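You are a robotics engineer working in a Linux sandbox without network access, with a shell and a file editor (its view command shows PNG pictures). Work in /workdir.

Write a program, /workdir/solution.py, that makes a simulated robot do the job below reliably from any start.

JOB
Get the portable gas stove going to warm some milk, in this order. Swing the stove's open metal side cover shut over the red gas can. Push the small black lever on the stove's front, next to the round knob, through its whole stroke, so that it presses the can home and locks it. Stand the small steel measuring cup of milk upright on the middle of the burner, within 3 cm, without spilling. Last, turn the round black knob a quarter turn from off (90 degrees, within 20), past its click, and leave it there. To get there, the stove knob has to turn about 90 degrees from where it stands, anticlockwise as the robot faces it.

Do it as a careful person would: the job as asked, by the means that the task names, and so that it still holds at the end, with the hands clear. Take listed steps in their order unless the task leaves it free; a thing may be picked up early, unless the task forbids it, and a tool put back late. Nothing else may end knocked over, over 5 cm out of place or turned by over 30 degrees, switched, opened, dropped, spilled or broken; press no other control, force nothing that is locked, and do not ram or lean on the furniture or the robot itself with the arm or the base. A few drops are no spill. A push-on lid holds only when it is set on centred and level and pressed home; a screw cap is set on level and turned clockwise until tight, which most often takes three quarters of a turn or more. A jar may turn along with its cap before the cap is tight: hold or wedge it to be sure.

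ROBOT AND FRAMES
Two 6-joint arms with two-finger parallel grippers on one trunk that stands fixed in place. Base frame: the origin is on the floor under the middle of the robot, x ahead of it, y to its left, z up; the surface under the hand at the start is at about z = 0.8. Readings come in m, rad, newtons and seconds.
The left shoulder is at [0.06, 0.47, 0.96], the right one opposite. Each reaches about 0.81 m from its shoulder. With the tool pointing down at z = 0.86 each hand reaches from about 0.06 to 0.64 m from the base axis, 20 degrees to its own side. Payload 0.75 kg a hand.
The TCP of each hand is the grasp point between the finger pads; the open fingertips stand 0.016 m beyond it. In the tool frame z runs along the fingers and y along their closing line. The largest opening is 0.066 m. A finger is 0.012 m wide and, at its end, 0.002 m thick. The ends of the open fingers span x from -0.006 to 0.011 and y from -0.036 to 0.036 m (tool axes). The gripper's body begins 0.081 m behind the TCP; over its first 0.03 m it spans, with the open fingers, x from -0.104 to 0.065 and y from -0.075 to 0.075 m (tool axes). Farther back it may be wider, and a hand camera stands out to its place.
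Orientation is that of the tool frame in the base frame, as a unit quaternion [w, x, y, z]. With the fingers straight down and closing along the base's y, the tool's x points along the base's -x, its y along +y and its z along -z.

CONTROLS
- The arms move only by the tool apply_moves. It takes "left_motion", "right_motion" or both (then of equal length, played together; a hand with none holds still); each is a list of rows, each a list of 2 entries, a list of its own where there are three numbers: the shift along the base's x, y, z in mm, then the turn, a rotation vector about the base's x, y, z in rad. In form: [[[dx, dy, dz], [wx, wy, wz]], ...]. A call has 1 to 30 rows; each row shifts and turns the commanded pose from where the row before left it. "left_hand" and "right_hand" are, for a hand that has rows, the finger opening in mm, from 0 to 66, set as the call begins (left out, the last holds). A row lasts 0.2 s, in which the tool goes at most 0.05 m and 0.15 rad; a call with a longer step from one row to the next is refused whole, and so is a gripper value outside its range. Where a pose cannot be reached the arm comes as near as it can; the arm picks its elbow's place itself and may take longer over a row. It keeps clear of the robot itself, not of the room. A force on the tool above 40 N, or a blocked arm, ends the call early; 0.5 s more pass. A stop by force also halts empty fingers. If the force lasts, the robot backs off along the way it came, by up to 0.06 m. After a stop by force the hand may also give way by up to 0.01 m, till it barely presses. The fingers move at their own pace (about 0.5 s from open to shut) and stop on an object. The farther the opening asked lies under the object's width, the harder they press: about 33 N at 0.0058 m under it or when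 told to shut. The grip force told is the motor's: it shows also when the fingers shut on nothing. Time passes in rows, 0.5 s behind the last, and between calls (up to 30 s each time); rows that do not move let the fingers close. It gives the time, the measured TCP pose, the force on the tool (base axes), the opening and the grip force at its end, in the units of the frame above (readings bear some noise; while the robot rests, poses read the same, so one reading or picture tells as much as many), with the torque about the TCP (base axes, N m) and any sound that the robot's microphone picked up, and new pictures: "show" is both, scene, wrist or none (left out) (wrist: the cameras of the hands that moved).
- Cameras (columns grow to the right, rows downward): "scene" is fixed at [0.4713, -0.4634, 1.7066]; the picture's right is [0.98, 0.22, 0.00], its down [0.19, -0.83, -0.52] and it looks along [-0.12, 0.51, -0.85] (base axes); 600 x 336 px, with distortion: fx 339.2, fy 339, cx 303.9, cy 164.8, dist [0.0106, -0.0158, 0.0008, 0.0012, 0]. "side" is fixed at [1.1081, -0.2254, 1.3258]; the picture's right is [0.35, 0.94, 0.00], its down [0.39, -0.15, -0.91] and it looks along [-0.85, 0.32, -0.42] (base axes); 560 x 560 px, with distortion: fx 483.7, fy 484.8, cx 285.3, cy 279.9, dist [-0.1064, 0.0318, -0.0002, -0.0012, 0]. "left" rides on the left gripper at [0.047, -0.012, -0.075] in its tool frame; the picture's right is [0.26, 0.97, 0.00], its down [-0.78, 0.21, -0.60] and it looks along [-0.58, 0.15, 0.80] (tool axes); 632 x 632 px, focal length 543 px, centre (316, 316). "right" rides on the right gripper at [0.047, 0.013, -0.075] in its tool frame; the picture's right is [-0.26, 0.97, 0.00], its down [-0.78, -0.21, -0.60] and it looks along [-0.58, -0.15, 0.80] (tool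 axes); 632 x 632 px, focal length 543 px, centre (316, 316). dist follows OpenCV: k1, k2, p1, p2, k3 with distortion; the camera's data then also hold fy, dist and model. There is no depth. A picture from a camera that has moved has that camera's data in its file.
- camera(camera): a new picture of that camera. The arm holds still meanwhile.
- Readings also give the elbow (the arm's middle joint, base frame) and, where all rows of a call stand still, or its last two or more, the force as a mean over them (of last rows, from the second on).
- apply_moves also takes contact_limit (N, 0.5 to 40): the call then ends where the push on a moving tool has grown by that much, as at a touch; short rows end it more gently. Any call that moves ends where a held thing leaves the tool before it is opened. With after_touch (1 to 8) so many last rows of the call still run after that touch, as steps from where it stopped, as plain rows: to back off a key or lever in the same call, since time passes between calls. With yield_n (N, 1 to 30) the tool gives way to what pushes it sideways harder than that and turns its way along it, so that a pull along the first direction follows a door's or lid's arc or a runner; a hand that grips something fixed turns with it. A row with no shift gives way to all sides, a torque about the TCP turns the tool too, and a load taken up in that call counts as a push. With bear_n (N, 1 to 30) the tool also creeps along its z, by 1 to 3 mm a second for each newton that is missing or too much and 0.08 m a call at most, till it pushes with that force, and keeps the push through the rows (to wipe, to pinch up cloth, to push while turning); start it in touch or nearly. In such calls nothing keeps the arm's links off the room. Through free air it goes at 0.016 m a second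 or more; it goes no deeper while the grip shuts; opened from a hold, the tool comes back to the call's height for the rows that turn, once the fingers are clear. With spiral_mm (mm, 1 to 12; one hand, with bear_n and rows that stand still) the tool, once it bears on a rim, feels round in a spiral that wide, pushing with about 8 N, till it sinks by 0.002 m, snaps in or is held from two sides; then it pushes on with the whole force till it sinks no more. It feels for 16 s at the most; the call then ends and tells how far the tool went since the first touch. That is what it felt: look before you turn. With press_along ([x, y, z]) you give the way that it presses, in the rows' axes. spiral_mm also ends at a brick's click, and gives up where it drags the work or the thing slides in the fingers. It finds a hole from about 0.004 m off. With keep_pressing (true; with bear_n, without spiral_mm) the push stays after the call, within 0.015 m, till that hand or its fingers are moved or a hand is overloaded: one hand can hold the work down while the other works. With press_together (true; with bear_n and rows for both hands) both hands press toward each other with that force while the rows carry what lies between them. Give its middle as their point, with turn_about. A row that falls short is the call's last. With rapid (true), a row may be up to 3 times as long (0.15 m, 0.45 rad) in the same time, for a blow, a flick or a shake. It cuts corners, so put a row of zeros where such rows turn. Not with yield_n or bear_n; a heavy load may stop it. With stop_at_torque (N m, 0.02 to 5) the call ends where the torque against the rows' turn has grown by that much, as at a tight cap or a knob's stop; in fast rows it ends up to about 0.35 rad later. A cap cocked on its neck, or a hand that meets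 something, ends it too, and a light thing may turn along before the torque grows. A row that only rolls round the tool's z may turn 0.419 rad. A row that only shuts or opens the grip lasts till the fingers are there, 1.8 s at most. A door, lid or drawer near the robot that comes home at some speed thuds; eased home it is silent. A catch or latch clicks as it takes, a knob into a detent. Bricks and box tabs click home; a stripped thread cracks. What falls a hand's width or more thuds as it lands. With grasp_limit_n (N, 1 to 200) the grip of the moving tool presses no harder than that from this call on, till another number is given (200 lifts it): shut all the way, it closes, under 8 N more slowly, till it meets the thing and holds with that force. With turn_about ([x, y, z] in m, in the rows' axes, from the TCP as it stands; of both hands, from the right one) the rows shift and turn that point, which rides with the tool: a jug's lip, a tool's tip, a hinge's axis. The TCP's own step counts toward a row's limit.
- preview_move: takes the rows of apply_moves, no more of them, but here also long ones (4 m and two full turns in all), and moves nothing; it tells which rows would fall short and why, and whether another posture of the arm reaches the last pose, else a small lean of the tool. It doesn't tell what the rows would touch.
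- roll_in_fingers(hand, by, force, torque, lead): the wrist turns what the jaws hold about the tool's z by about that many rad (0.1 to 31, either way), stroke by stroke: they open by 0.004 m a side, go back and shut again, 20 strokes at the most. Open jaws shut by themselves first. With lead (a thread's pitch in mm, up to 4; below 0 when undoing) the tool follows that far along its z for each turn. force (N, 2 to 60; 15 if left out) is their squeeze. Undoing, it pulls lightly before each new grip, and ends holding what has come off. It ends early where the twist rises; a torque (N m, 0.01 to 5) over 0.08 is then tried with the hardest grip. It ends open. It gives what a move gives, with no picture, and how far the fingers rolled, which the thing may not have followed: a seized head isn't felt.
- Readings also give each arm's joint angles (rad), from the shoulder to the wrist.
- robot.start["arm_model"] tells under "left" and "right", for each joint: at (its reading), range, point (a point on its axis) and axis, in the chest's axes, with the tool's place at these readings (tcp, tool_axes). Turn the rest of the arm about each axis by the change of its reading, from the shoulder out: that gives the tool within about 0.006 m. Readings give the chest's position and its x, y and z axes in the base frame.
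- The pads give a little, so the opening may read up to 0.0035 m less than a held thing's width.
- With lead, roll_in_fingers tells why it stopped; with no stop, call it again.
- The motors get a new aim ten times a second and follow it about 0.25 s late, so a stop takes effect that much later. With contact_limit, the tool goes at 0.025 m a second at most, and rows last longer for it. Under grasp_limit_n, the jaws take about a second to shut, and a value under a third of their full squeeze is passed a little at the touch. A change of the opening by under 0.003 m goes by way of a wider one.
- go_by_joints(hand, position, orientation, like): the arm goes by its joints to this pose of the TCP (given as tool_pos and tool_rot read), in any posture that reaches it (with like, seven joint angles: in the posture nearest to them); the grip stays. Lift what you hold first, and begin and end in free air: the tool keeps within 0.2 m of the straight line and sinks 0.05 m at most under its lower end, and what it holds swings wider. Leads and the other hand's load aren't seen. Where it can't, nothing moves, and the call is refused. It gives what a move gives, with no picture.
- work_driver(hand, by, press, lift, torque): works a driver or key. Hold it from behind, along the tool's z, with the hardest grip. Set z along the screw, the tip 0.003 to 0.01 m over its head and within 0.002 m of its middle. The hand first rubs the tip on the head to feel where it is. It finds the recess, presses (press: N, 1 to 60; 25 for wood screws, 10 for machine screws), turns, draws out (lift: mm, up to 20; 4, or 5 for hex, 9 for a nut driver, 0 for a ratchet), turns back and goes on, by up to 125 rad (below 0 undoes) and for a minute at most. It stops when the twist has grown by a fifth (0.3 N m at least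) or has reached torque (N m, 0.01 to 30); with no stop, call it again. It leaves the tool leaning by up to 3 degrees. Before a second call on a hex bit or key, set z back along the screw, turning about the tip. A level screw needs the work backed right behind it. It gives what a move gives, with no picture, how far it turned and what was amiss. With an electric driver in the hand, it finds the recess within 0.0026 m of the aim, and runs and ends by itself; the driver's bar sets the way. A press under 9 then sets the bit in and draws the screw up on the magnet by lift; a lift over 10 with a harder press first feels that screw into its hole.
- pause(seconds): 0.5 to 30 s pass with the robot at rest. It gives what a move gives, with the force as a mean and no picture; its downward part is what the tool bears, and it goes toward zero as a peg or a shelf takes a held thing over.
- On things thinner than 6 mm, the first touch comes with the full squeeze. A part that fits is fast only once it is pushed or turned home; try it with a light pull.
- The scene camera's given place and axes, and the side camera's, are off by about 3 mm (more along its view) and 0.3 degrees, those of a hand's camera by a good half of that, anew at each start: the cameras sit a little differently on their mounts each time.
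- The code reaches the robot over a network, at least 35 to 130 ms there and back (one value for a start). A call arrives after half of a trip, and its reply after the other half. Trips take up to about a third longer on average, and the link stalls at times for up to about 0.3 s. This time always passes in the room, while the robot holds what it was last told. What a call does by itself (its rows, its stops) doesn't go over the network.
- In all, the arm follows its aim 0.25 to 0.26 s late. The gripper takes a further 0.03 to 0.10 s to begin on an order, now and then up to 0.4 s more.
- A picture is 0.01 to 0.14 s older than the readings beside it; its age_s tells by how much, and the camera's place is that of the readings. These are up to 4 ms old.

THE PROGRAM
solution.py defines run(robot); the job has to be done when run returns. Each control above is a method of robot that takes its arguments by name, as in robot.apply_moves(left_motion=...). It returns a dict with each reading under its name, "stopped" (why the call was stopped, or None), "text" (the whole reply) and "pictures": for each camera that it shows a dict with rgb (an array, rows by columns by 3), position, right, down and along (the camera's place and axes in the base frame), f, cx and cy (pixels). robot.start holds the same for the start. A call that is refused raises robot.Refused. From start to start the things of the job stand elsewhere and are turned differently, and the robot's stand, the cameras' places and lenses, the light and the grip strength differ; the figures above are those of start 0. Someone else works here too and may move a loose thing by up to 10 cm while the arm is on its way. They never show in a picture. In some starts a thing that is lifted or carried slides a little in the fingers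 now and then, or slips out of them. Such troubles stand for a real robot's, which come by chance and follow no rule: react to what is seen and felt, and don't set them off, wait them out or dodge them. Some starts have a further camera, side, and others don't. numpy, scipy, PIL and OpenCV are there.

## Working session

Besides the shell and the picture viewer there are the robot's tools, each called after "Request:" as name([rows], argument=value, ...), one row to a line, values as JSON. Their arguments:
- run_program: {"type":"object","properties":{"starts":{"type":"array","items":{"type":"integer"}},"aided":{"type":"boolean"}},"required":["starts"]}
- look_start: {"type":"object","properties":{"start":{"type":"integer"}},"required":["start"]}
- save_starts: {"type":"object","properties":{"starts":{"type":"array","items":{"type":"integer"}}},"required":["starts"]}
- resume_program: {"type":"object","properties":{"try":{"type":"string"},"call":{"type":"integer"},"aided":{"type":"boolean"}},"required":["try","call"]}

Start 0 reads:
time: 0.0
left_tool_pos: [0.3234, 0.2649, 1.104]
left_tool_rot: [-0.004, 0.001, 1.0, 0.003]
left_ft_force: [0.0, -0.9, 0.7]
left_moment: [0.01, 0.0, -0.03]
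left_gripper_width: 0.066
left_grasp_force: 0.0
left_joint angles: [0.66, -0.068, 0.0, 1.504, 0.002, 1.716, 0.658]
left_elbow: [0.094, 0.4447, 1.2631]
right_tool_pos: [0.2897, -0.0153, 1.0763]
right_tool_rot: [-0.003, -0.001, 1.0, -0.006]
right_ft_force: [-0.8, 0.2, 0.3]
right_moment: [0.01, -0.04, 0.01]
right_gripper_width: 0.0662
right_grasp_force: 0.1
right_joint angles: [1.103, 0.709, 0.0, 0.426, 0.002, 2.021, 1.101]
right_elbow: [0.1688, -0.2555, 1.1505]
chest position: [0.0, -0.0001, 0.96]
chest axes: [[1.0, 0.0, 0.0], [0.0, 1.0, 0.0], [0.0, 0.0, 1.0]]
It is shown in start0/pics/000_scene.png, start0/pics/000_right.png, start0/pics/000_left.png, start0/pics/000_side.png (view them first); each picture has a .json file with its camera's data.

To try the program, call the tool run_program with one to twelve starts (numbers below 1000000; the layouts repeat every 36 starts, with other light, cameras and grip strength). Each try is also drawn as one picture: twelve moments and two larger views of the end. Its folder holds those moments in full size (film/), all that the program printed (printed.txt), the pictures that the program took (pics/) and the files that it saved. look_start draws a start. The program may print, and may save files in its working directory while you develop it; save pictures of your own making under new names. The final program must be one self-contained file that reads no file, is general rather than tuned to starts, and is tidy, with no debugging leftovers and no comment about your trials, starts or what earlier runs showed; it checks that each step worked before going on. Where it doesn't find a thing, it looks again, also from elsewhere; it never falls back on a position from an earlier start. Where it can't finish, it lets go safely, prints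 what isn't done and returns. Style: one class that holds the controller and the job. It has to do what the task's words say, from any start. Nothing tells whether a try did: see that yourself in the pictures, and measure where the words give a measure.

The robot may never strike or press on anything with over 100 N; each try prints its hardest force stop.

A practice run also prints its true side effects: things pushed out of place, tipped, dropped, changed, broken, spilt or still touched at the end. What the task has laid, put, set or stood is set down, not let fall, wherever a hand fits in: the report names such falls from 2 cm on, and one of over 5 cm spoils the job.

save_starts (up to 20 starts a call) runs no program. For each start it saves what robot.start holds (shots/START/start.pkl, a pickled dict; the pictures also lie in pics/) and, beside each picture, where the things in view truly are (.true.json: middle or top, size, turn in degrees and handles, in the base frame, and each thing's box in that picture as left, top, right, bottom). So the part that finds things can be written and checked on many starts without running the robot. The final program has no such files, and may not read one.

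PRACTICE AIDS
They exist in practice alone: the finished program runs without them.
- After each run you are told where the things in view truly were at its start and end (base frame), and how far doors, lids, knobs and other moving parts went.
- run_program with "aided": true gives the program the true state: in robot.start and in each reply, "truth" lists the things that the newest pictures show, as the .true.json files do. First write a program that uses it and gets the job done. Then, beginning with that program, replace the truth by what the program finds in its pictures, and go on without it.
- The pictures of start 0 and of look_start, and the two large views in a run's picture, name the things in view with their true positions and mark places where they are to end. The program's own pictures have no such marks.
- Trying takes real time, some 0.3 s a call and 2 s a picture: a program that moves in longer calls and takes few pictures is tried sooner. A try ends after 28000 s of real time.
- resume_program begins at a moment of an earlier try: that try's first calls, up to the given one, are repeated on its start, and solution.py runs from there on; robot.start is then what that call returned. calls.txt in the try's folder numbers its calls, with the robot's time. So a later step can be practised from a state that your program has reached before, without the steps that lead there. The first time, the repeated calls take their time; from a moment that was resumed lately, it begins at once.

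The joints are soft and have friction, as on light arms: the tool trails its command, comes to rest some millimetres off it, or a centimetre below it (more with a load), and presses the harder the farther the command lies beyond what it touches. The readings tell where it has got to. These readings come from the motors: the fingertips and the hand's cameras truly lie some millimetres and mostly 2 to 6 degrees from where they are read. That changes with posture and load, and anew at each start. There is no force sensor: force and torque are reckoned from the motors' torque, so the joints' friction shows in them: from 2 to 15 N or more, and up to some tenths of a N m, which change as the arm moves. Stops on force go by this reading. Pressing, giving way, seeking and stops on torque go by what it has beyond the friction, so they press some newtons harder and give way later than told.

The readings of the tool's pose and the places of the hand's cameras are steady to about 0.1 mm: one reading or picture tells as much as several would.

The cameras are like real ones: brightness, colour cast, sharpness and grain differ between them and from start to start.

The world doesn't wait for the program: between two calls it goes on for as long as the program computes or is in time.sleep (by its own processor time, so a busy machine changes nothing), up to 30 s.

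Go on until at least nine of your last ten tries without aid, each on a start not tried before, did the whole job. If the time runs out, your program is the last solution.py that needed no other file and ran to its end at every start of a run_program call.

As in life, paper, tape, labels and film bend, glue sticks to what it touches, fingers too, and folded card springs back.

```bash
cd /workdir; ls -laR . | head -50; for f in start0/pics/*.json; do echo $f; cat $f; echo; done; nproc; python3 -V; pip list 2>/dev/null | head -80
```

```text
.:
total 16
drwxr-xr-x  4 agent agent 4096 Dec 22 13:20 .
drwxr-xr-x 22 root  root  4096 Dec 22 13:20 ..
drwxr-xr-x  2 agent agent 4096 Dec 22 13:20 pics
drwxr-xr-x  3 agent agent 4096 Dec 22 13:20 start0

./pics:
total 8
drwxr-xr-x 2 agent agent 4096 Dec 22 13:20 .
drwxr-xr-x 4 agent agent 4096 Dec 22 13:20 ..

./start0:
total 12
drwxr-xr-x 3 agent agent 4096 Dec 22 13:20 .
drwxr-xr-x 4 agent agent 4096 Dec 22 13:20 ..
drwxr-xr-x 2 agent agent 4096 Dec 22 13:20 pics

./start0/pics:
total 1512
drwxr-xr-x 2 agent agent   4096 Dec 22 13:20 .
drwxr-xr-x 3 agent agent   4096 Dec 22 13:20 ..
-rw-r--r-- 1 agent agent    195 Jan  1  1970 000_left.json
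-rw-r--r-- 1 agent agent 456755 Jan  1  1970 000_left.png
-rw-r--r-- 1 agent agent    199 Jan  1  1970 000_right.json
-rw-r--r-- 1 agent agent 436767 Jan  1  1970 000_right.png
-rw-r--r-- 1 agent agent    274 Jan  1  1970 000_scene.json
-rw-r--r-- 1 agent agent 267893 Jan  1  1970 000_scene.png
-rw-r--r-- 1 agent agent    278 Jan  1  1970 000_side.json
-rw-r--r-- 1 agent agent 355912 Jan  1  1970 000_side.png
start0/pics/000_left.json
{"position": [0.2767, 0.2516, 1.1799], "right": [-0.2533, 0.9674, 0.0085], "down": [0.782, 0.1996, 0.5905], "along": [0.5695, 0.1561, -0.807], "f": 542.9, "cx": 316.0, "cy": 316.0, "age_s": 0.02}
start0/pics/000_right.json
{"position": [0.244, -0.0022, 1.1521], "right": [0.2551, 0.9668, -0.0121], "down": [0.7801, -0.1984, 0.5933], "along": [0.5713, -0.1608, -0.8048], "f": 542.9, "cx": 316.0, "cy": 316.0, "age_s": 0.03}
start0/pics/000_scene.json
{"position": [0.4713, -0.4634, 1.7066], "right": [0.9751, 0.2216, 0.0], "down": [0.1887, -0.83, -0.5249], "along": [-0.1163, 0.5119, -0.8512], "f": 339.2, "cx": 303.9, "cy": 164.8, "fy": 339.0, "dist": [0.0106, -0.0158, 0.0008, 0.0012, 0], "model": "radial", "age_s": 0.098}
start0/pics/000_side.json
{"position": [1.1081, -0.2254, 1.3258], "right": [0.3537, 0.9354, 0.0], "down": [0.3932, -0.1487, -0.9074], "along": [-0.8487, 0.3209, -0.4204], "f": 483.7, "cx": 285.3, "cy": 279.9, "fy": 484.8, "dist": [-0.1064, 0.0318, -0.0002, -0.0012, 0], "model": "radial", "age_s": 0.069}
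2
Python 3.13.15
```

View /workdir/start0/pics/000_scene.png

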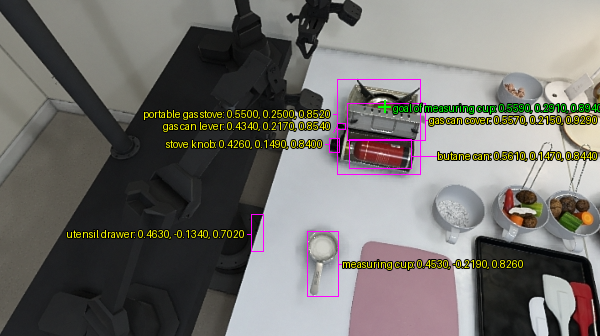

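View /workdir/start0/pics/000_side.png

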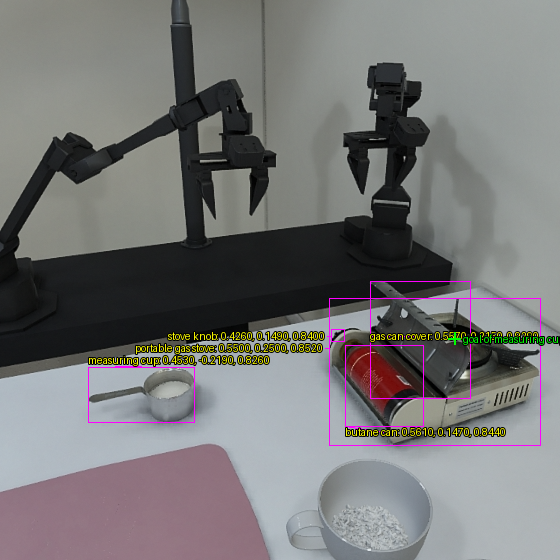

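View /workdir/start0/pics/000_left.png

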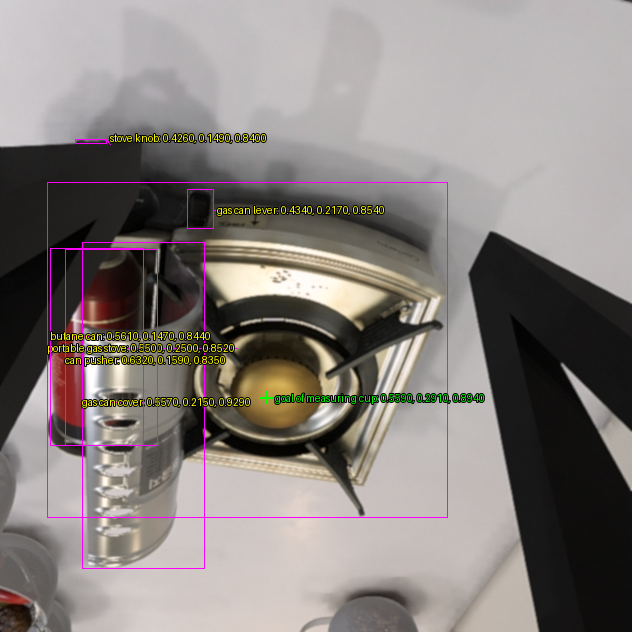

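View /workdir/start0/pics/000_right.png

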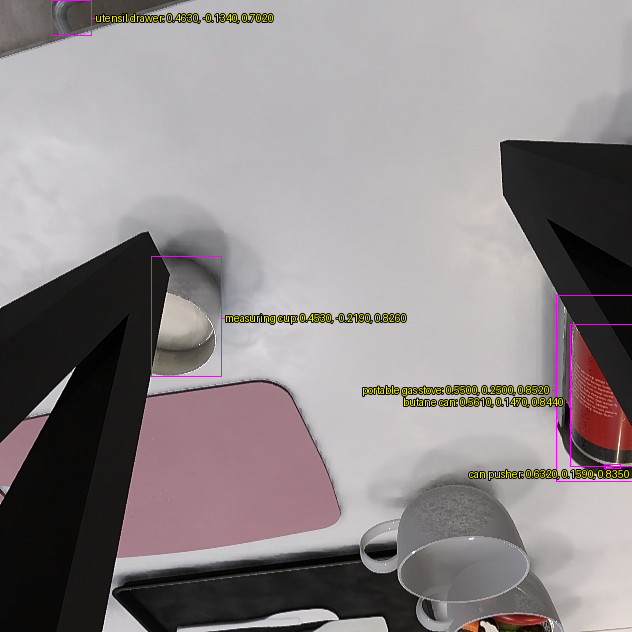

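Request:
save_starts(starts=[0,1,2,3,4,5,6,7,8,9,10,11,12,13,14,15,16,17,18,19])

```text
shots/0: start.pkl, pics/000_scene.true.json, pics/000_right.true.json, pics/000_left.true.json, pics/000_side.true.json
shots/1: start.pkl, pics/000_scene.true.json, pics/000_right.true.json, pics/000_left.true.json, pics/000_side.true.json
shots/2: start.pkl, pics/000_scene.true.json, pics/000_right.true.json, pics/000_left.true.json, pics/000_side.true.json
shots/3: start.pkl, pics/000_scene.true.json, pics/000_right.true.json, pics/000_left.true.json, pics/000_side.true.json
shots/4: start.pkl, pics/000_scene.true.json, pics/000_right.true.json, pics/000_left.true.json, pics/000_side.true.json
shots/5: start.pkl, pics/000_scene.true.json, pics/000_right.true.json, pics/000_left.true.json, pics/000_side.true.json
shots/6: start.pkl, pics/000_scene.true.json, pics/000_right.true.json, pics/000_left.true.json, pics/000_side.true.json
shots/7: start.pkl, pics/000_scene.true.json, pics/000_right.true.json, pics/000_left.true.json, pics/000_side.true.json
shots/8: start.pkl, pics/000_scene.true.json, pics/000_right.true.json, pics/000_left.true.json, pics/000_side.true.json
shots/9: start.pkl, pics/000_scene.true.json, pics/000_right.true.json, pics/000_left.true.json, pics/000_side.true.json
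shots/10: start.pkl, pics/000_scene.true.json, pics/000_right.true.json, pics/000_left.true.json, pics/000_side.true.json
shots/11: start.pkl, pics/000_scene.true.json, pics/000_right.true.json, pics/000_left.true.json, pics/000_side.true.json
shots/12: start.pkl, pics/000_scene.true.json, pics/000_right.true.json, pics/000_left.true.json, pics/000_side.true.json
shots/13: start.pkl, pics/000_scene.true.json, pics/000_right.true.json, pics/000_left.true.json, pics/000_side.true.json
shots/14: start.pkl, pics/000_scene.true.json, pics/000_right.true.json, pics/000_left.true.json, pics/000_side.true.json
shots/15: start.pkl, pics/000_scene.true.json, pics/000_right.true.json, pics/000_left.true.json, pics/000_side.true.json
shots/16: start.pkl, pics/000_scene.true.json, pics/000_right.true.json, pics/000_left.true.json, pics/000_side.true.json
shots/17: start.pkl, pics/000_scene.true.json, pics/000_right.true.json, pics/000_left.true.json, pics/000_side.true.json
shots/18: start.pkl, pics/000_scene.true.json, pics/000_right.true.json, pics/000_left.true.json, pics/000_side.true.json
shots/19: start.pkl, pics/000_scene.true.json, pics/000_right.true.json, pics/000_left.true.json, pics/000_side.true.json
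```

```bash
cd /workdir; ls -R shots/0 shots/1; cat shots/0/pics/000_scene.true.json; echo; cat shots/0/pics/000_left.true.json; python3 -c "
import pickle
s=pickle.load(open('shots/0/start.pkl','rb'))
for k,v in s.items():
    if k=='pictures':
        for c,p in v.items(): print(c,{a:(b if a!='rgb' else b.shape) for a,b in p.items()})
    else: print(k,repr(v))
"; python3 -c "
import numpy,scipy,cv2,PIL;print(numpy.__version__,scipy.__version__,cv2.__version__,PIL.__version__)"; python3 -c "import matplotlib"; python3 -c "import torch"; python3 -c "import sklearn"; free -g
```

```text
shots/0:
pics
start.pkl

shots/0/pics:
000_left.json
000_left.png
000_left.true.json
000_right.json
000_right.png
000_right.true.json
000_scene.json
000_scene.png
000_scene.true.json
000_side.json
000_side.png
000_side.true.json

shots/1:
pics
start.pkl

shots/1/pics:
000_left.json
000_left.png
000_left.true.json
000_right.json
000_right.png
000_right.true.json
000_scene.json
000_scene.png
000_scene.true.json
000_side.json
000_side.png
000_side.true.json
{"time_s": 0.0, "things": [{"name": "gas can cover", "centre": [0.557, 0.215, 0.929], "handles": [[0.558, 0.188, 0.971]], "moves": "turns", "axis": [-1.0, 0.0, 0.0], "pivot": [0.558, 0.2, 0.87], "now": 108.0, "shut_open": [0.0, 108.0], "box": [347, 103, 425, 140]}, {"name": "gas can lever", "centre": [0.434, 0.217, 0.854], "handles": [[0.429, 0.216, 0.854]], "moves": "slides", "axis": [0.0, 0.0, -1.0], "now": 0.0001, "shut_open": [0.0, 0.024], "box": [337, 123, 345, 129]}, {"name": "measuring cup", "centre": [0.453, -0.219, 0.826], "size": [0.165, 0.078, 0.052], "yaw": -90.0, "tilt": 0, "foot_top_z": [0.8, 0.852], "handles": [[0.453, -0.268, 0.85]], "box": [307, 231, 338, 296]}, {"name": "stove burner", "top": [0.559, 0.291, 0.894], "size":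 [0.17, 0.17], "yaw": -90.0}, {"name": "stove knob", "centre": [0.426, 0.149, 0.84], "handles": [[0.423, 0.149, 0.84]], "moves": "turns", "axis": [-1.0, 0.0, 0.0], "pivot": [0.438, 0.149, 0.84], "now": 0.0, "shut_open": [0.0, 170.0], "box": [329, 138, 339, 152]}, {"name": "portable gas stove", "centre": [0.55, 0.25, 0.852], "size": [0.283, 0.226, 0.105], "yaw": -90.0, "tilt": 0, "foot_top_z": [0.8, 0.905], "box": [337, 79, 420, 174]}, {"name": "butane can", "centre": [0.561, 0.147, 0.844], "size": [0.065, 0.065, 0.182], "yaw": -90.0, "tilt": 90, "foot_top_z": [0.807, 0.88], "box": [349, 139, 411, 168]}, {"name": "can pusher", "centre": [0.632, 0.159, 0.835], "moves": "slides", "axis": [-1.0, 0.0, 0.0], "now": 0.0, "shut_open": [0.0, 0.006]}, {"name": "utensil drawer", "centre": [0.463, -0.134, 0.702], "handles": [[0.249, -0.134, 0.715]], "moves": "slides", "axis": [-1.0, 0.0, 0.0], "now": 0.0, "shut_open": [0.0, 0.33], "box": [251, 214, 263, 251]}]}
{"time_s": 0.0, "things": [{"name": "gas can cover", "centre": [0.557, 0.215, 0.929], "handles": [[0.558, 0.188, 0.971]], "moves": "turns", "axis": [-1.0, 0.0, 0.0], "pivot": [0.558, 0.2, 0.87], "now": 108.0, "shut_open": [0.0, 108.0], "box": [82, 242, 204, 568]}, {"name": "gas can lever", "centre": [0.434, 0.217, 0.854], "handles": [[0.429, 0.216, 0.854]], "moves": "slides", "axis": [0.0, 0.0, -1.0], "now": 0.0001, "shut_open": [0.0, 0.024], "box": [187, 189, 213, 228]}, {"name": "measuring cup", "centre": [0.453, -0.219, 0.826], "size": [0.165, 0.078, 0.052], "yaw": -90.0, "tilt": 0, "foot_top_z": [0.8, 0.852], "handles": [[0.453, -0.268, 0.85]]}, {"name": "stove burner", "top": [0.559, 0.291, 0.894], "size": [0.17, 0.17], "yaw": -90.0}, {"name": "stove knob", "centre": [0.426, 0.149, 0.84], "handles": [[0.423, 0.149, 0.84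]], "moves": "turns", "axis": [-1.0, 0.0, 0.0], "pivot": [0.438, 0.149, 0.84], "now": 0.0, "shut_open": [0.0, 170.0], "box": [75, 139, 106, 143]}, {"name": "portable gas stove", "centre": [0.55, 0.25, 0.852], "size": [0.283, 0.226, 0.105], "yaw": -90.0, "tilt": 0, "foot_top_z": [0.8, 0.905], "box": [47, 182, 447, 517]}, {"name": "butane can", "centre": [0.561, 0.147, 0.844], "size": [0.065, 0.065, 0.182], "yaw": -90.0, "tilt": 90, "foot_top_z": [0.807, 0.88], "box": [50, 248, 143, 445]}, {"name": "can pusher", "centre": [0.632, 0.159, 0.835], "moves": "slides", "axis": [-1.0, 0.0, 0.0], "now": 0.0, "shut_open": [0.0, 0.006], "box": [65, 249, 157, 445]}, {"name": "utensil drawer", "centre": [0.463, -0.134, 0.702], "handles": [[0.249, -0.134, 0.715]], "moves": "slides", "axis": [-1.0, 0.0, 0.0], "now": 0.0, "shut_open": [0.0, 0.33]}]}stopped None
text 'time: 0.0\nleft_tool_pos: [0.3234, 0.2649, 1.104]\nleft_tool_rot: [-0.004, 0.001, 1.0, 0.003]\nleft_ft_force: [0.0, -0.9, 0.7]\nleft_moment: [0.01, 0.0, -0.03]\nleft_gripper_width: 0.066\nleft_grasp_force: 0.0\nleft_joint angles: [0.66, -0.068, 0.0, 1.504, 0.002, 1.716, 0.658]\nleft_elbow: [0.094, 0.4447, 1.2631]\nright_tool_pos: [0.2897, -0.0153, 1.0763]\nright_tool_rot: [-0.003, -0.001, 1.0, -0.006]\nright_ft_force: [-0.8, 0.2, 0.3]\nright_moment: [0.01, -0.04, 0.01]\nright_gripper_width: 0.0662\nright_grasp_force: 0.1\nright_joint angles: [1.103, 0.709, 0.0, 0.426, 0.002, 2.021, 1.101]\nright_elbow: [0.1688, -0.2555, 1.1505]\nchest position: [0.0, -0.0001, 0.96]\nchest axes: [[1.0, 0.0, 0.0], [0.0, 1.0, 0.0], [0.0, 0.0, 1.0]]'
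time 0.0
left_tool_pos [0.3234, 0.2649, 1.104]
left_tool_rot [-0.004, 0.001, 1.0, 0.003]
left_ft_force [0.0, -0.9, 0.7]
left_moment [0.01, 0.0, -0.03]
left_gripper_width 0.066
left_grasp_force 0.0
left_joint angles [0.66, -0.068, 0.0, 1.504, 0.002, 1.716, 0.658]
left_elbow [0.094, 0.4447, 1.2631]
right_tool_pos [0.2897, -0.0153, 1.0763]
right_tool_rot [-0.003, -0.001, 1.0, -0.006]
right_ft_force [-0.8, 0.2, 0.3]
right_moment [0.01, -0.04, 0.01]
right_gripper_width 0.0662
right_grasp_force 0.1
right_joint angles [1.103, 0.709, 0.0, 0.426, 0.002, 2.021, 1.101]
right_elbow [0.1688, -0.2555, 1.1505]
chest position [0.0, -0.0001, 0.96]
chest axes [[1.0, 0.0, 0.0], [0.0, 1.0, 0.0], [0.0, 0.0, 1.0]]
scene {'position': array([ 0.4713, -0.4634,  1.7066]), 'right': array([0.9751, 0.2216, 0.    ]), 'down': array([ 0.1887, -0.83  , -0.5249]), 'along': array([-0.1163,  0.5119, -0.8512]), 'f': 339.2, 'cx': 303.9, 'cy': 164.8, 'fy': 339.0, 'dist': array([ 0.0106, -0.0158,  0.0008,  0.0012,  0.    ]), 'model': 'radial', 'age_s': 0.098, 'rgb': (336, 600, 3)}
right {'position': array([ 0.244 , -0.0022,  1.1521]), 'right': array([ 0.2551,  0.9668, -0.0121]), 'down': array([ 0.7801, -0.1984,  0.5933]), 'along': array([ 0.5713, -0.1608, -0.8048]), 'f': 542.9, 'cx': 316.0, 'cy': 316.0, 'age_s': 0.03, 'rgb': (632, 632, 3)}
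left {'position': array([0.2767, 0.2516, 1.1799]), 'right': array([-0.2533,  0.9674,  0.0085]), 'down': array([0.782 , 0.1996, 0.5905]), 'along': array([ 0.5695,  0.1561, -0.807 ]), 'f': 542.9, 'cx': 316.0, 'cy': 316.0, 'age_s': 0.02, 'rgb': (632, 632, 3)}
side {'position': array([ 1.1081, -0.2254,  1.3258]), 'right': array([0.3537, 0.9354, 0.    ]), 'down': array([ 0.3932, -0.1487, -0.9074]), 'along': array([-0.8487,  0.3209, -0.4204]), 'f': 483.7, 'cx': 285.3, 'cy': 279.9, 'fy': 484.8, 'dist': array([-0.1064,  0.0318, -0.0002, -0.0012,  0.    ]), 'model': 'radial', 'age_s': 0.069, 'rgb': (560, 560, 3)}
arm_model {'left': {'at': [0.66026, -0.06877, 0.0, 1.505, 0.00244, 1.71618, 0.65781], 'range': [[-3.05433, 3.05433], [-1.81514, 1.22173], [0.0, 0.0], [0.03491, 3.10669], [-3.05433, 3.05433], [-1.8326, 2.19911], [-3.05433, 3.05433]], 'point': [[0.06, 0.47, -0.048], [0.06, 0.47, 0.0], [0.06, 0.47, 0.0], [0.0906, 0.4462, 0.3034], [0.2472, 0.3246, 0.3302], [0.3254, 0.2639, 0.3436], [0.3244, 0.2644, 0.2389]], 'axis': [[0.0, 0.0, -1.0], [0.6133, 0.7898, 0.0], [0.0, 0.0, 0.0], [0.6133, 0.7898, 0.0], [-0.7827, 0.6078, -0.1341], [0.6136, 0.7896, -0.0024], [0.01, -0.0048, 0.9999]], 'slides': [False, False, False, False, False, False, False], 'tcp': [0.3235, 0.2648, 0.1439], 'tool_axes': [[-1.0, 0.002, 0.0093], [0.0021, 1.0, 0.0047], [-0.0092, 0.0048, -0.9999]]}, 'right': {'at': [1.10287, 0.70843, 0.0, 0.42586, 0.00122, 2.02161, 1.10078], 'range': [[-3.05433, 3.05433], [-1.81514, 1.22173], [0.0, 0.0], [0.03491, 3.10669], [-3.05433, 3.05433], [-1.8326, 2.19911], [-3.05433, 3.05433]], 'point': [[0.06, -0.47, -0.0481], [0.06, -0.47, 0.0], [0.06, -0.47, 0.0], [0.1684, -0.2554, 0.1891], [0.2502, -0.0937, 0.2736], [0.2911, -0.0128, 0.3159], [0.2903, -0.0141, 0.2112]], 'axis': [[0.0, 0.0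, 1.0], [-0.8925, 0.4511, 0.0], [0.0, 0.0, 0.0], [-0.8925, 0.4511, 0.0], [0.4088, 0.8088, 0.4228], [-0.8927, 0.4506, 0.001], [-0.0074, -0.0123, -0.9999]], 'slides': [False, False, False, False, False, False, False], 'tcp': [0.2897, -0.0153, 0.1162], 'tool_axes': [[-1.0, -0.0017, 0.0066], [-0.0017, 0.9999, -0.0123], [-0.0066, -0.0123, -0.9999]]}}
2.3.5 1.16.1 4.12.0 12.3.0
               total        used        free      shared  buff/cache   available
Mem:               3           0           3           0           0           3
Swap:              0           0           0Traceback (most recent call last):
  File "<string>", line 1, in <module>
    import matplotlib
ModuleNotFoundError: No module named 'matplotlib'
Traceback (most recent call last):
  File "<string>", line 1, in <module>
    import torch
ModuleNotFoundError: No module named 'torch'
Traceback (most recent call last):
  File "<string>", line 1, in <module>
    import sklearn
ModuleNotFoundError: No module named 'sklearn'
```

Request:
save_starts(starts=[20,21,22,23,24,25,26,27,28,29,30,31,32,33,34,35,36,37,38,39])

```text
shots/20: start.pkl, pics/000_scene.true.json, pics/000_right.true.json, pics/000_left.true.json, pics/000_side.true.json
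shots/21: start.pkl, pics/000_scene.true.json, pics/000_right.true.json, pics/000_left.true.json, pics/000_side.true.json
shots/22: start.pkl, pics/000_scene.true.json, pics/000_right.true.json, pics/000_left.true.json, pics/000_side.true.json
shots/23: start.pkl, pics/000_scene.true.json, pics/000_right.true.json, pics/000_left.true.json, pics/000_side.true.json
shots/24: start.pkl, pics/000_scene.true.json, pics/000_right.true.json, pics/000_left.true.json, pics/000_side.true.json
shots/25: start.pkl, pics/000_scene.true.json, pics/000_right.true.json, pics/000_left.true.json, pics/000_side.true.json
shots/26: start.pkl, pics/000_scene.true.json, pics/000_right.true.json, pics/000_left.true.json, pics/000_side.true.json
shots/27: start.pkl, pics/000_scene.true.json, pics/000_right.true.json, pics/000_left.true.json, pics/000_side.true.json
shots/28: start.pkl, pics/000_scene.true.json, pics/000_right.true.json, pics/000_left.true.json, pics/000_side.true.json
shots/29: start.pkl, pics/000_scene.true.json, pics/000_right.true.json, pics/000_left.true.json, pics/000_side.true.json
shots/30: start.pkl, pics/000_scene.true.json, pics/000_right.true.json, pics/000_left.true.json, pics/000_side.true.json
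shots/31: start.pkl, pics/000_scene.true.json, pics/000_right.true.json, pics/000_left.true.json, pics/000_side.true.json
shots/32: start.pkl, pics/000_scene.true.json, pics/000_right.true.json, pics/000_left.true.json, pics/000_side.true.json
shots/33: start.pkl, pics/000_scene.true.json, pics/000_right.true.json, pics/000_left.true.json, pics/000_side.true.json
shots/34: start.pkl, pics/000_scene.true.json, pics/000_right.true.json, pics/000_left.true.json, pics/000_side.true.json
shots/35: start.pkl, pics/000_scene.true.json, pics/000_right.true.json, pics/000_left.true.json, pics/000_side.true.json
shots/36: start.pkl, pics/000_scene.true.json, pics/000_right.true.json, pics/000_left.true.json, pics/000_side.true.json
shots/37: start.pkl, pics/000_scene.true.json, pics/000_right.true.json, pics/000_left.true.json, pics/000_side.true.json
shots/38: start.pkl, pics/000_scene.true.json, pics/000_right.true.json, pics/000_left.true.json, pics/000_side.true.json
shots/39: start.pkl, pics/000_scene.true.json, pics/000_right.true.json, pics/000_left.true.json, pics/000_side.true.json
```

```bash
cd /workdir; cat > tab.py <<'E'
import json,pickle,sys,os
import numpy as np
for i in sorted(map(int,os.listdir('shots'))):
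    s=pickle.load(open(f'shots/{i}/start.pkl','rb'))
    T={t['name']:t for t in json.load(open(f'shots/{i}/pics/000_scene.true.json'))['things']}
    st=T['portable gas stove'];c=T['measuring cup']
    print(i,'stove',st['centre'],st['yaw'],st['size'],'cup',c['centre'],c['yaw'],c['size'],'cov',T['gas can cover']['now'],'knob',T['stove knob']['now'],'side' in s['pictures'], s['pictures']['scene']['position'],s['arm_model']['left']['point'][1],s['chest position'],len(T))
E
python3 tab.py
```

```text
0 stove [0.55, 0.25, 0.852] -90.0 [0.283, 0.226, 0.105] cup [0.453, -0.219, 0.826] -90.0 [0.165, 0.078, 0.052] cov 108.0 knob 0.0 True [ 0.4713 -0.4634  1.7066] [0.06, 0.47, 0.0] [0.0, -0.0001, 0.96] 9
1 stove [0.6, 0.25, 0.852] -90.0 [0.283, 0.226, 0.105] cup [0.421, -0.174, 0.826] -90.0 [0.165, 0.078, 0.052] cov 108.0 knob 0.0 True [ 0.8479 -0.4206  1.5084] [0.06, 0.47, 0.0] [0.0001, 0.0001, 0.96] 10
2 stove [0.5, 0.25, 0.852] -90.0 [0.283, 0.226, 0.105] cup [0.331, -0.065, 0.826] -90.0 [0.165, 0.078, 0.052] cov 108.0 knob 0.0 True [ 0.8196 -0.5891  1.7426] [0.06, 0.47, 0.0] [0.0, 0.0001, 0.9599] 10
3 stove [0.55, 0.3, 0.852] -90.0 [0.283, 0.226, 0.105] cup [0.472, 0.037, 0.826] -90.0 [0.165, 0.078, 0.052] cov 108.0 knob 0.0 True [ 0.5146 -0.3916  1.5185] [0.06, 0.47, 0.0] [-0.0001, 0.0001, 0.9601] 9
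4 stove [0.5, 0.25, 0.852] -90.0 [0.283, 0.226, 0.105] cup [0.446, -0.105, 0.826] -90.0 [0.165, 0.078, 0.052] cov 108.0 knob 0.0 True [ 0.7934 -0.6176  1.8228] [0.06, 0.47, 0.0] [-0.0001, 0.0001, 0.9599] 8
5 stove [0.5, 0.3, 0.852] -90.0 [0.283, 0.226, 0.105] cup [0.431, -0.081, 0.826] -90.0 [0.165, 0.078, 0.052] cov 108.0 knob 0.0 True [ 0.961  -0.7565  1.8447] [0.06, 0.47, 0.0] [-0.0001, 0.0001, 0.9601] 12
6 stove [0.55, 0.25, 0.852] -90.0 [0.283, 0.226, 0.105] cup [0.347, -0.121, 0.826] -90.0 [0.165, 0.078, 0.052] cov 108.0 knob 0.0 True [ 0.4332 -0.4532  1.5952] [0.06, 0.47, 0.0] [0.0001, -0.0001, 0.9601] 8
7 stove [0.55, 0.25, 0.852] -90.0 [0.283, 0.226, 0.105] cup [0.4, -0.049, 0.826] -90.0 [0.165, 0.078, 0.052] cov 108.0 knob 0.0 True [ 0.4257 -0.6737  1.8204] [0.06, 0.47, 0.0] [0.0001, 0.0, 0.9599] 10
8 stove [0.55, 0.25, 0.852] -90.0 [0.283, 0.226, 0.105] cup [0.35, -0.156, 0.826] -90.0 [0.165, 0.078, 0.052] cov 108.0 knob 0.0 True [ 0.7755 -0.4188  1.5059] [0.06, 0.47, 0.0] [-0.0001, 0.0001, 0.9598] 8
9 stove [0.6, 0.25, 0.852] -90.0 [0.283, 0.226, 0.105] cup [0.478, -0.124, 0.826] -90.0 [0.165, 0.078, 0.052] cov 108.0 knob 0.0 True [ 0.2907 -0.4664  1.6031] [0.06, 0.47, 0.0] [-0.0001, 0.0001, 0.9599] 8
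10 stove [0.55, 0.25, 0.852] -90.0 [0.283, 0.226, 0.105] cup [0.364, -0.243, 0.826] -90.0 [0.165, 0.078, 0.052] cov 108.0 knob 0.0 True [ 0.7425 -0.4037  1.6377] [0.06, 0.47, 0.0] [0.0001, -0.0001, 0.9598] 9
11 stove [0.5, 0.25, 0.852] -90.0 [0.283, 0.226, 0.105] cup [0.398, -0.175, 0.826] -90.0 [0.165, 0.078, 0.052] cov 108.0 knob 0.0 True [ 0.6306 -0.5378  1.7146] [0.06, 0.47, 0.0] [0.0, -0.0001, 0.96] 13
12 stove [0.6, 0.25, 0.852] -90.0 [0.283, 0.226, 0.105] cup [0.459, -0.006, 0.826] -90.0 [0.165, 0.078, 0.052] cov 108.0 knob 0.0 True [ 0.3711 -0.6021  1.8642] [0.06, 0.47, 0.0] [0.0001, -0.0002, 0.9601] 7
13 stove [0.6, 0.3, 0.852] -90.0 [0.283, 0.226, 0.105] cup [0.386, -0.17, 0.826] -90.0 [0.165, 0.078, 0.052] cov 108.0 knob 0.0 True [ 0.8582 -0.4568  1.4627] [0.06, 0.47, 0.0] [0.0001, -0.0001, 0.96] 10
14 stove [0.55, 0.3, 0.852] -90.0 [0.283, 0.226, 0.105] cup [0.487, -0.069, 0.826] -90.0 [0.165, 0.078, 0.052] cov 108.0 knob 0.0 True [ 0.3484 -0.7169  1.6433] [0.06, 0.47, 0.0] [-0.0002, -0.0, 0.9601] 14
15 stove [0.55, 0.25, 0.852] -90.0 [0.283, 0.226, 0.105] cup [0.428, -0.032, 0.826] -90.0 [0.165, 0.078, 0.052] cov 108.0 knob 0.0 True [ 0.2694 -0.6716  1.6767] [0.06, 0.47, 0.0] [0.0002, 0.0001, 0.9599] 15
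16 stove [0.5, 0.25, 0.852] -90.0 [0.283, 0.226, 0.105] cup [0.35, -0.03, 0.826] -90.0 [0.165, 0.078, 0.052] cov 108.0 knob 0.0 True [ 0.6426 -0.4608  1.3919] [0.06, 0.47, 0.0] [0.0001, -0.0002, 0.96] 8
17 stove [0.55, 0.3, 0.852] -90.0 [0.283, 0.226, 0.105] cup [0.422, -0.035, 0.826] -90.0 [0.165, 0.078, 0.052] cov 108.0 knob 0.0 True [0.6024 0.4743 1.7732] [0.06, 0.47, 0.0] [0.0001, -0.0001, 0.96] 14
18 stove [0.55, 0.25, 0.852] -90.0 [0.283, 0.226, 0.105] cup [0.381, -0.232, 0.826] -90.0 [0.165, 0.078, 0.052] cov 108.0 knob 0.0 True [ 0.7769 -0.4993  1.5219] [0.06, 0.47, 0.0] [0.0001, 0.0, 0.96] 9
19 stove [0.55, 0.25, 0.852] -90.0 [0.283, 0.226, 0.105] cup [0.479, -0.132, 0.826] -90.0 [0.165, 0.078, 0.052] cov 108.0 knob 0.0 True [ 0.4922 -0.423   1.6683] [0.06, 0.47, 0.0] [0.0001, 0.0001, 0.96] 9
20 stove [0.55, 0.25, 0.852] -90.0 [0.283, 0.226, 0.105] cup [0.43, -0.034, 0.826] -90.0 [0.165, 0.078, 0.052] cov 108.0 knob 0.0 True [ 0.2022 -0.6185  1.7135] [0.06, 0.47, 0.0] [-0.0001, 0.0001, 0.9601] 14
21 stove [0.5, 0.3, 0.852] -90.0 [0.283, 0.226, 0.105] cup [0.431, 0.048, 0.826] -90.0 [0.165, 0.078, 0.052] cov 108.0 knob 0.0 True [ 0.6569 -0.6064  1.7387] [0.06, 0.47, 0.0] [-0.0001, -0.0001, 0.9598] 8
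22 stove [0.6, 0.25, 0.852] -90.0 [0.283, 0.226, 0.105] cup [0.438, -0.232, 0.826] -90.0 [0.165, 0.078, 0.052] cov 108.0 knob 0.0 True [ 0.9121 -0.6216  1.8831] [0.06, 0.47, 0.0] [-0.0, 0.0001, 0.96] 8
23 stove [0.5, 0.25, 0.852] -90.0 [0.283, 0.226, 0.105] cup [0.324, -0.249, 0.826] -90.0 [0.165, 0.078, 0.052] cov 108.0 knob 0.0 True [ 0.6652 -0.6231  1.4386] [0.06, 0.47, 0.0] [0.0001, 0.0001, 0.9602] 9
24 stove [0.6, 0.3, 0.852] -90.0 [0.283, 0.226, 0.105] cup [0.408, -0.04, 0.826] -90.0 [0.165, 0.078, 0.052] cov 108.0 knob 0.0 True [ 0.7928 -0.3704  1.46  ] [0.06, 0.47, 0.0] [0.0001, -0.0002, 0.9599] 8
25 stove [0.6, 0.25, 0.852] -90.0 [0.283, 0.226, 0.105] cup [0.479, -0.092, 0.826] -90.0 [0.165, 0.078, 0.052] cov 108.0 knob 0.0 True [0.6408 0.4958 1.6712] [0.06, 0.47, 0.0] [-0.0001, -0.0001, 0.96] 9
26 stove [0.55, 0.3, 0.852] -90.0 [0.283, 0.226, 0.105] cup [0.427, -0.193, 0.826] -90.0 [0.165, 0.078, 0.052] cov 108.0 knob 0.0 True [ 0.5062 -0.6849  1.6586] [0.06, 0.47, 0.0] [0.0001, -0.0001, 0.9598] 14
27 stove [0.6, 0.25, 0.852] -90.0 [0.283, 0.226, 0.105] cup [0.525, -0.137, 0.826] -90.0 [0.165, 0.078, 0.052] cov 108.0 knob 0.0 True [ 0.5312 -0.6092  1.471 ] [0.06, 0.47, 0.0] [0.0, -0.0001, 0.9601] 9
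28 stove [0.6, 0.25, 0.852] -90.0 [0.283, 0.226, 0.105] cup [0.503, -0.02, 0.826] -90.0 [0.165, 0.078, 0.052] cov 108.0 knob 0.0 True [ 0.6234 -0.4275  1.5088] [0.06, 0.47, 0.0] [-0.0, -0.0003, 0.96] 8
29 stove [0.5, 0.25, 0.852] -90.0 [0.283, 0.226, 0.105] cup [0.314, -0.1, 0.826] -90.0 [0.165, 0.078, 0.052] cov 108.0 knob 0.0 True [ 0.5316 -0.5756  1.7144] [0.06, 0.47, 0.0] [-0.0, 0.0, 0.9602] 13
30 stove [0.55, 0.25, 0.852] -90.0 [0.283, 0.226, 0.105] cup [0.393, -0.213, 0.826] -90.0 [0.165, 0.078, 0.052] cov 108.0 knob 0.0 True [ 0.3439 -0.4895  1.6703] [0.06, 0.47, 0.0] [-0.0001, 0.0001, 0.9599] 9
31 stove [0.5, 0.25, 0.852] -90.0 [0.283, 0.226, 0.105] cup [0.367, -0.188, 0.826] -90.0 [0.165, 0.078, 0.052] cov 108.0 knob 0.0 True [ 0.9234 -0.7302  1.8807] [0.06, 0.47, 0.0] [0.0002, -0.0001, 0.9601] 14
32 stove [0.55, 0.25, 0.852] -90.0 [0.283, 0.226, 0.105] cup [0.383, -0.159, 0.826] -90.0 [0.165, 0.078, 0.052] cov 108.0 knob 0.0 True [ 0.8071 -0.945   2.1211] [0.06, 0.47, 0.0] [-0.0, 0.0, 0.96] 8
33 stove [0.55, 0.3, 0.852] -90.0 [0.283, 0.226, 0.105] cup [0.453, -0.199, 0.826] -90.0 [0.165, 0.078, 0.052] cov 108.0 knob 0.0 True [ 0.7206 -0.4044  1.6489] [0.06, 0.47, 0.0] [-0.0001, -0.0001, 0.96] 10
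34 stove [0.6, 0.25, 0.852] -90.0 [0.283, 0.226, 0.105] cup [0.406, -0.196, 0.826] -90.0 [0.165, 0.078, 0.052] cov 108.0 knob 0.0 True [ 0.7267 -0.7968  1.7691] [0.06, 0.47, 0.0] [-0.0, -0.0001, 0.9602] 9
35 stove [0.55, 0.3, 0.852] -90.0 [0.283, 0.226, 0.105] cup [0.374, -0.018, 0.826] -90.0 [0.165, 0.078, 0.052] cov 108.0 knob 0.0 True [ 0.3187 -0.604   1.7467] [0.06, 0.47, 0.0] [-0.0, -0.0002, 0.9601] 13
36 stove [0.55, 0.25, 0.852] -90.0 [0.283, 0.226, 0.105] cup [0.453, -0.219, 0.826] -90.0 [0.165, 0.078, 0.052] cov 108.0 knob 0.0 True [ 0.7113 -0.496   1.5878] [0.06, 0.47, 0.0] [-0.0001, -0.0, 0.9601] 8
37 stove [0.6, 0.25, 0.852] -90.0 [0.283, 0.226, 0.105] cup [0.421, -0.174, 0.826] -90.0 [0.165, 0.078, 0.052] cov 108.0 knob 0.0 True [ 0.3103 -0.6369  1.4364] [0.06, 0.47, 0.0] [-0.0, 0.0, 0.9601] 9
38 stove [0.5, 0.25, 0.852] -90.0 [0.283, 0.226, 0.105] cup [0.331, -0.065, 0.826] -90.0 [0.165, 0.078, 0.052] cov 108.0 knob 0.0 True [ 0.6384 -0.4862  1.3927] [0.06, 0.47, 0.0] [-0.0001, -0.0, 0.96] 9
39 stove [0.55, 0.3, 0.852] -90.0 [0.283, 0.226, 0.105] cup [0.472, 0.037, 0.826] -90.0 [0.165, 0.078, 0.052] cov 108.0 knob 0.0 True [ 0.6797 -0.8179  1.9733] [0.06, 0.47, 0.0] [0.0, -0.0001, 0.96] 13
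```

```bash
cd /workdir; mkdir -p v; cat > mont.py <<'E'
import cv2,sys,numpy as np
def mont(ims,cols,w,labels=None):
    o=[]
    for k,im in enumerate(ims):
        h=int(ims[0].shape[0]*w/ims[0].shape[1])
        im=cv2.resize(im,(w,h),interpolation=cv2.INTER_AREA if w<im.shape[1] else cv2.INTER_CUBIC)
        if labels: cv2.putText(im,str(labels[k]),(4,16),0,0.5,(0,255,255),1)
        o.append(im)
    while len(o)%cols:o.append(o[0]*0)
    return np.vstack([np.hstack(o[i:i+cols]) for i in range(0,len(o),cols)])
if __name__=='__main__':
    out,cols,w=sys.argv[1],int(sys.argv[2]),int(sys.argv[3])
    fs=sys.argv[4:]
    cv2.imwrite(out,mont([cv2.imread(f) for f in fs],cols,w,['/'.join(f.split('/')[-3::2]) for f in fs]))
E
python3 mont.py v/a.png 3 600 $(for i in 1 2 3 5 11 14 15 17 25 27 32 37; do echo shots/$i/pics/000_scene.png; done)
python3 mont.py v/b.png 4 480 $(for i in 1 2 3 5 11 14 15 17 25 27 32 37; do echo shots/$i/pics/000_side.png; done)
```

```text
(no output)
```

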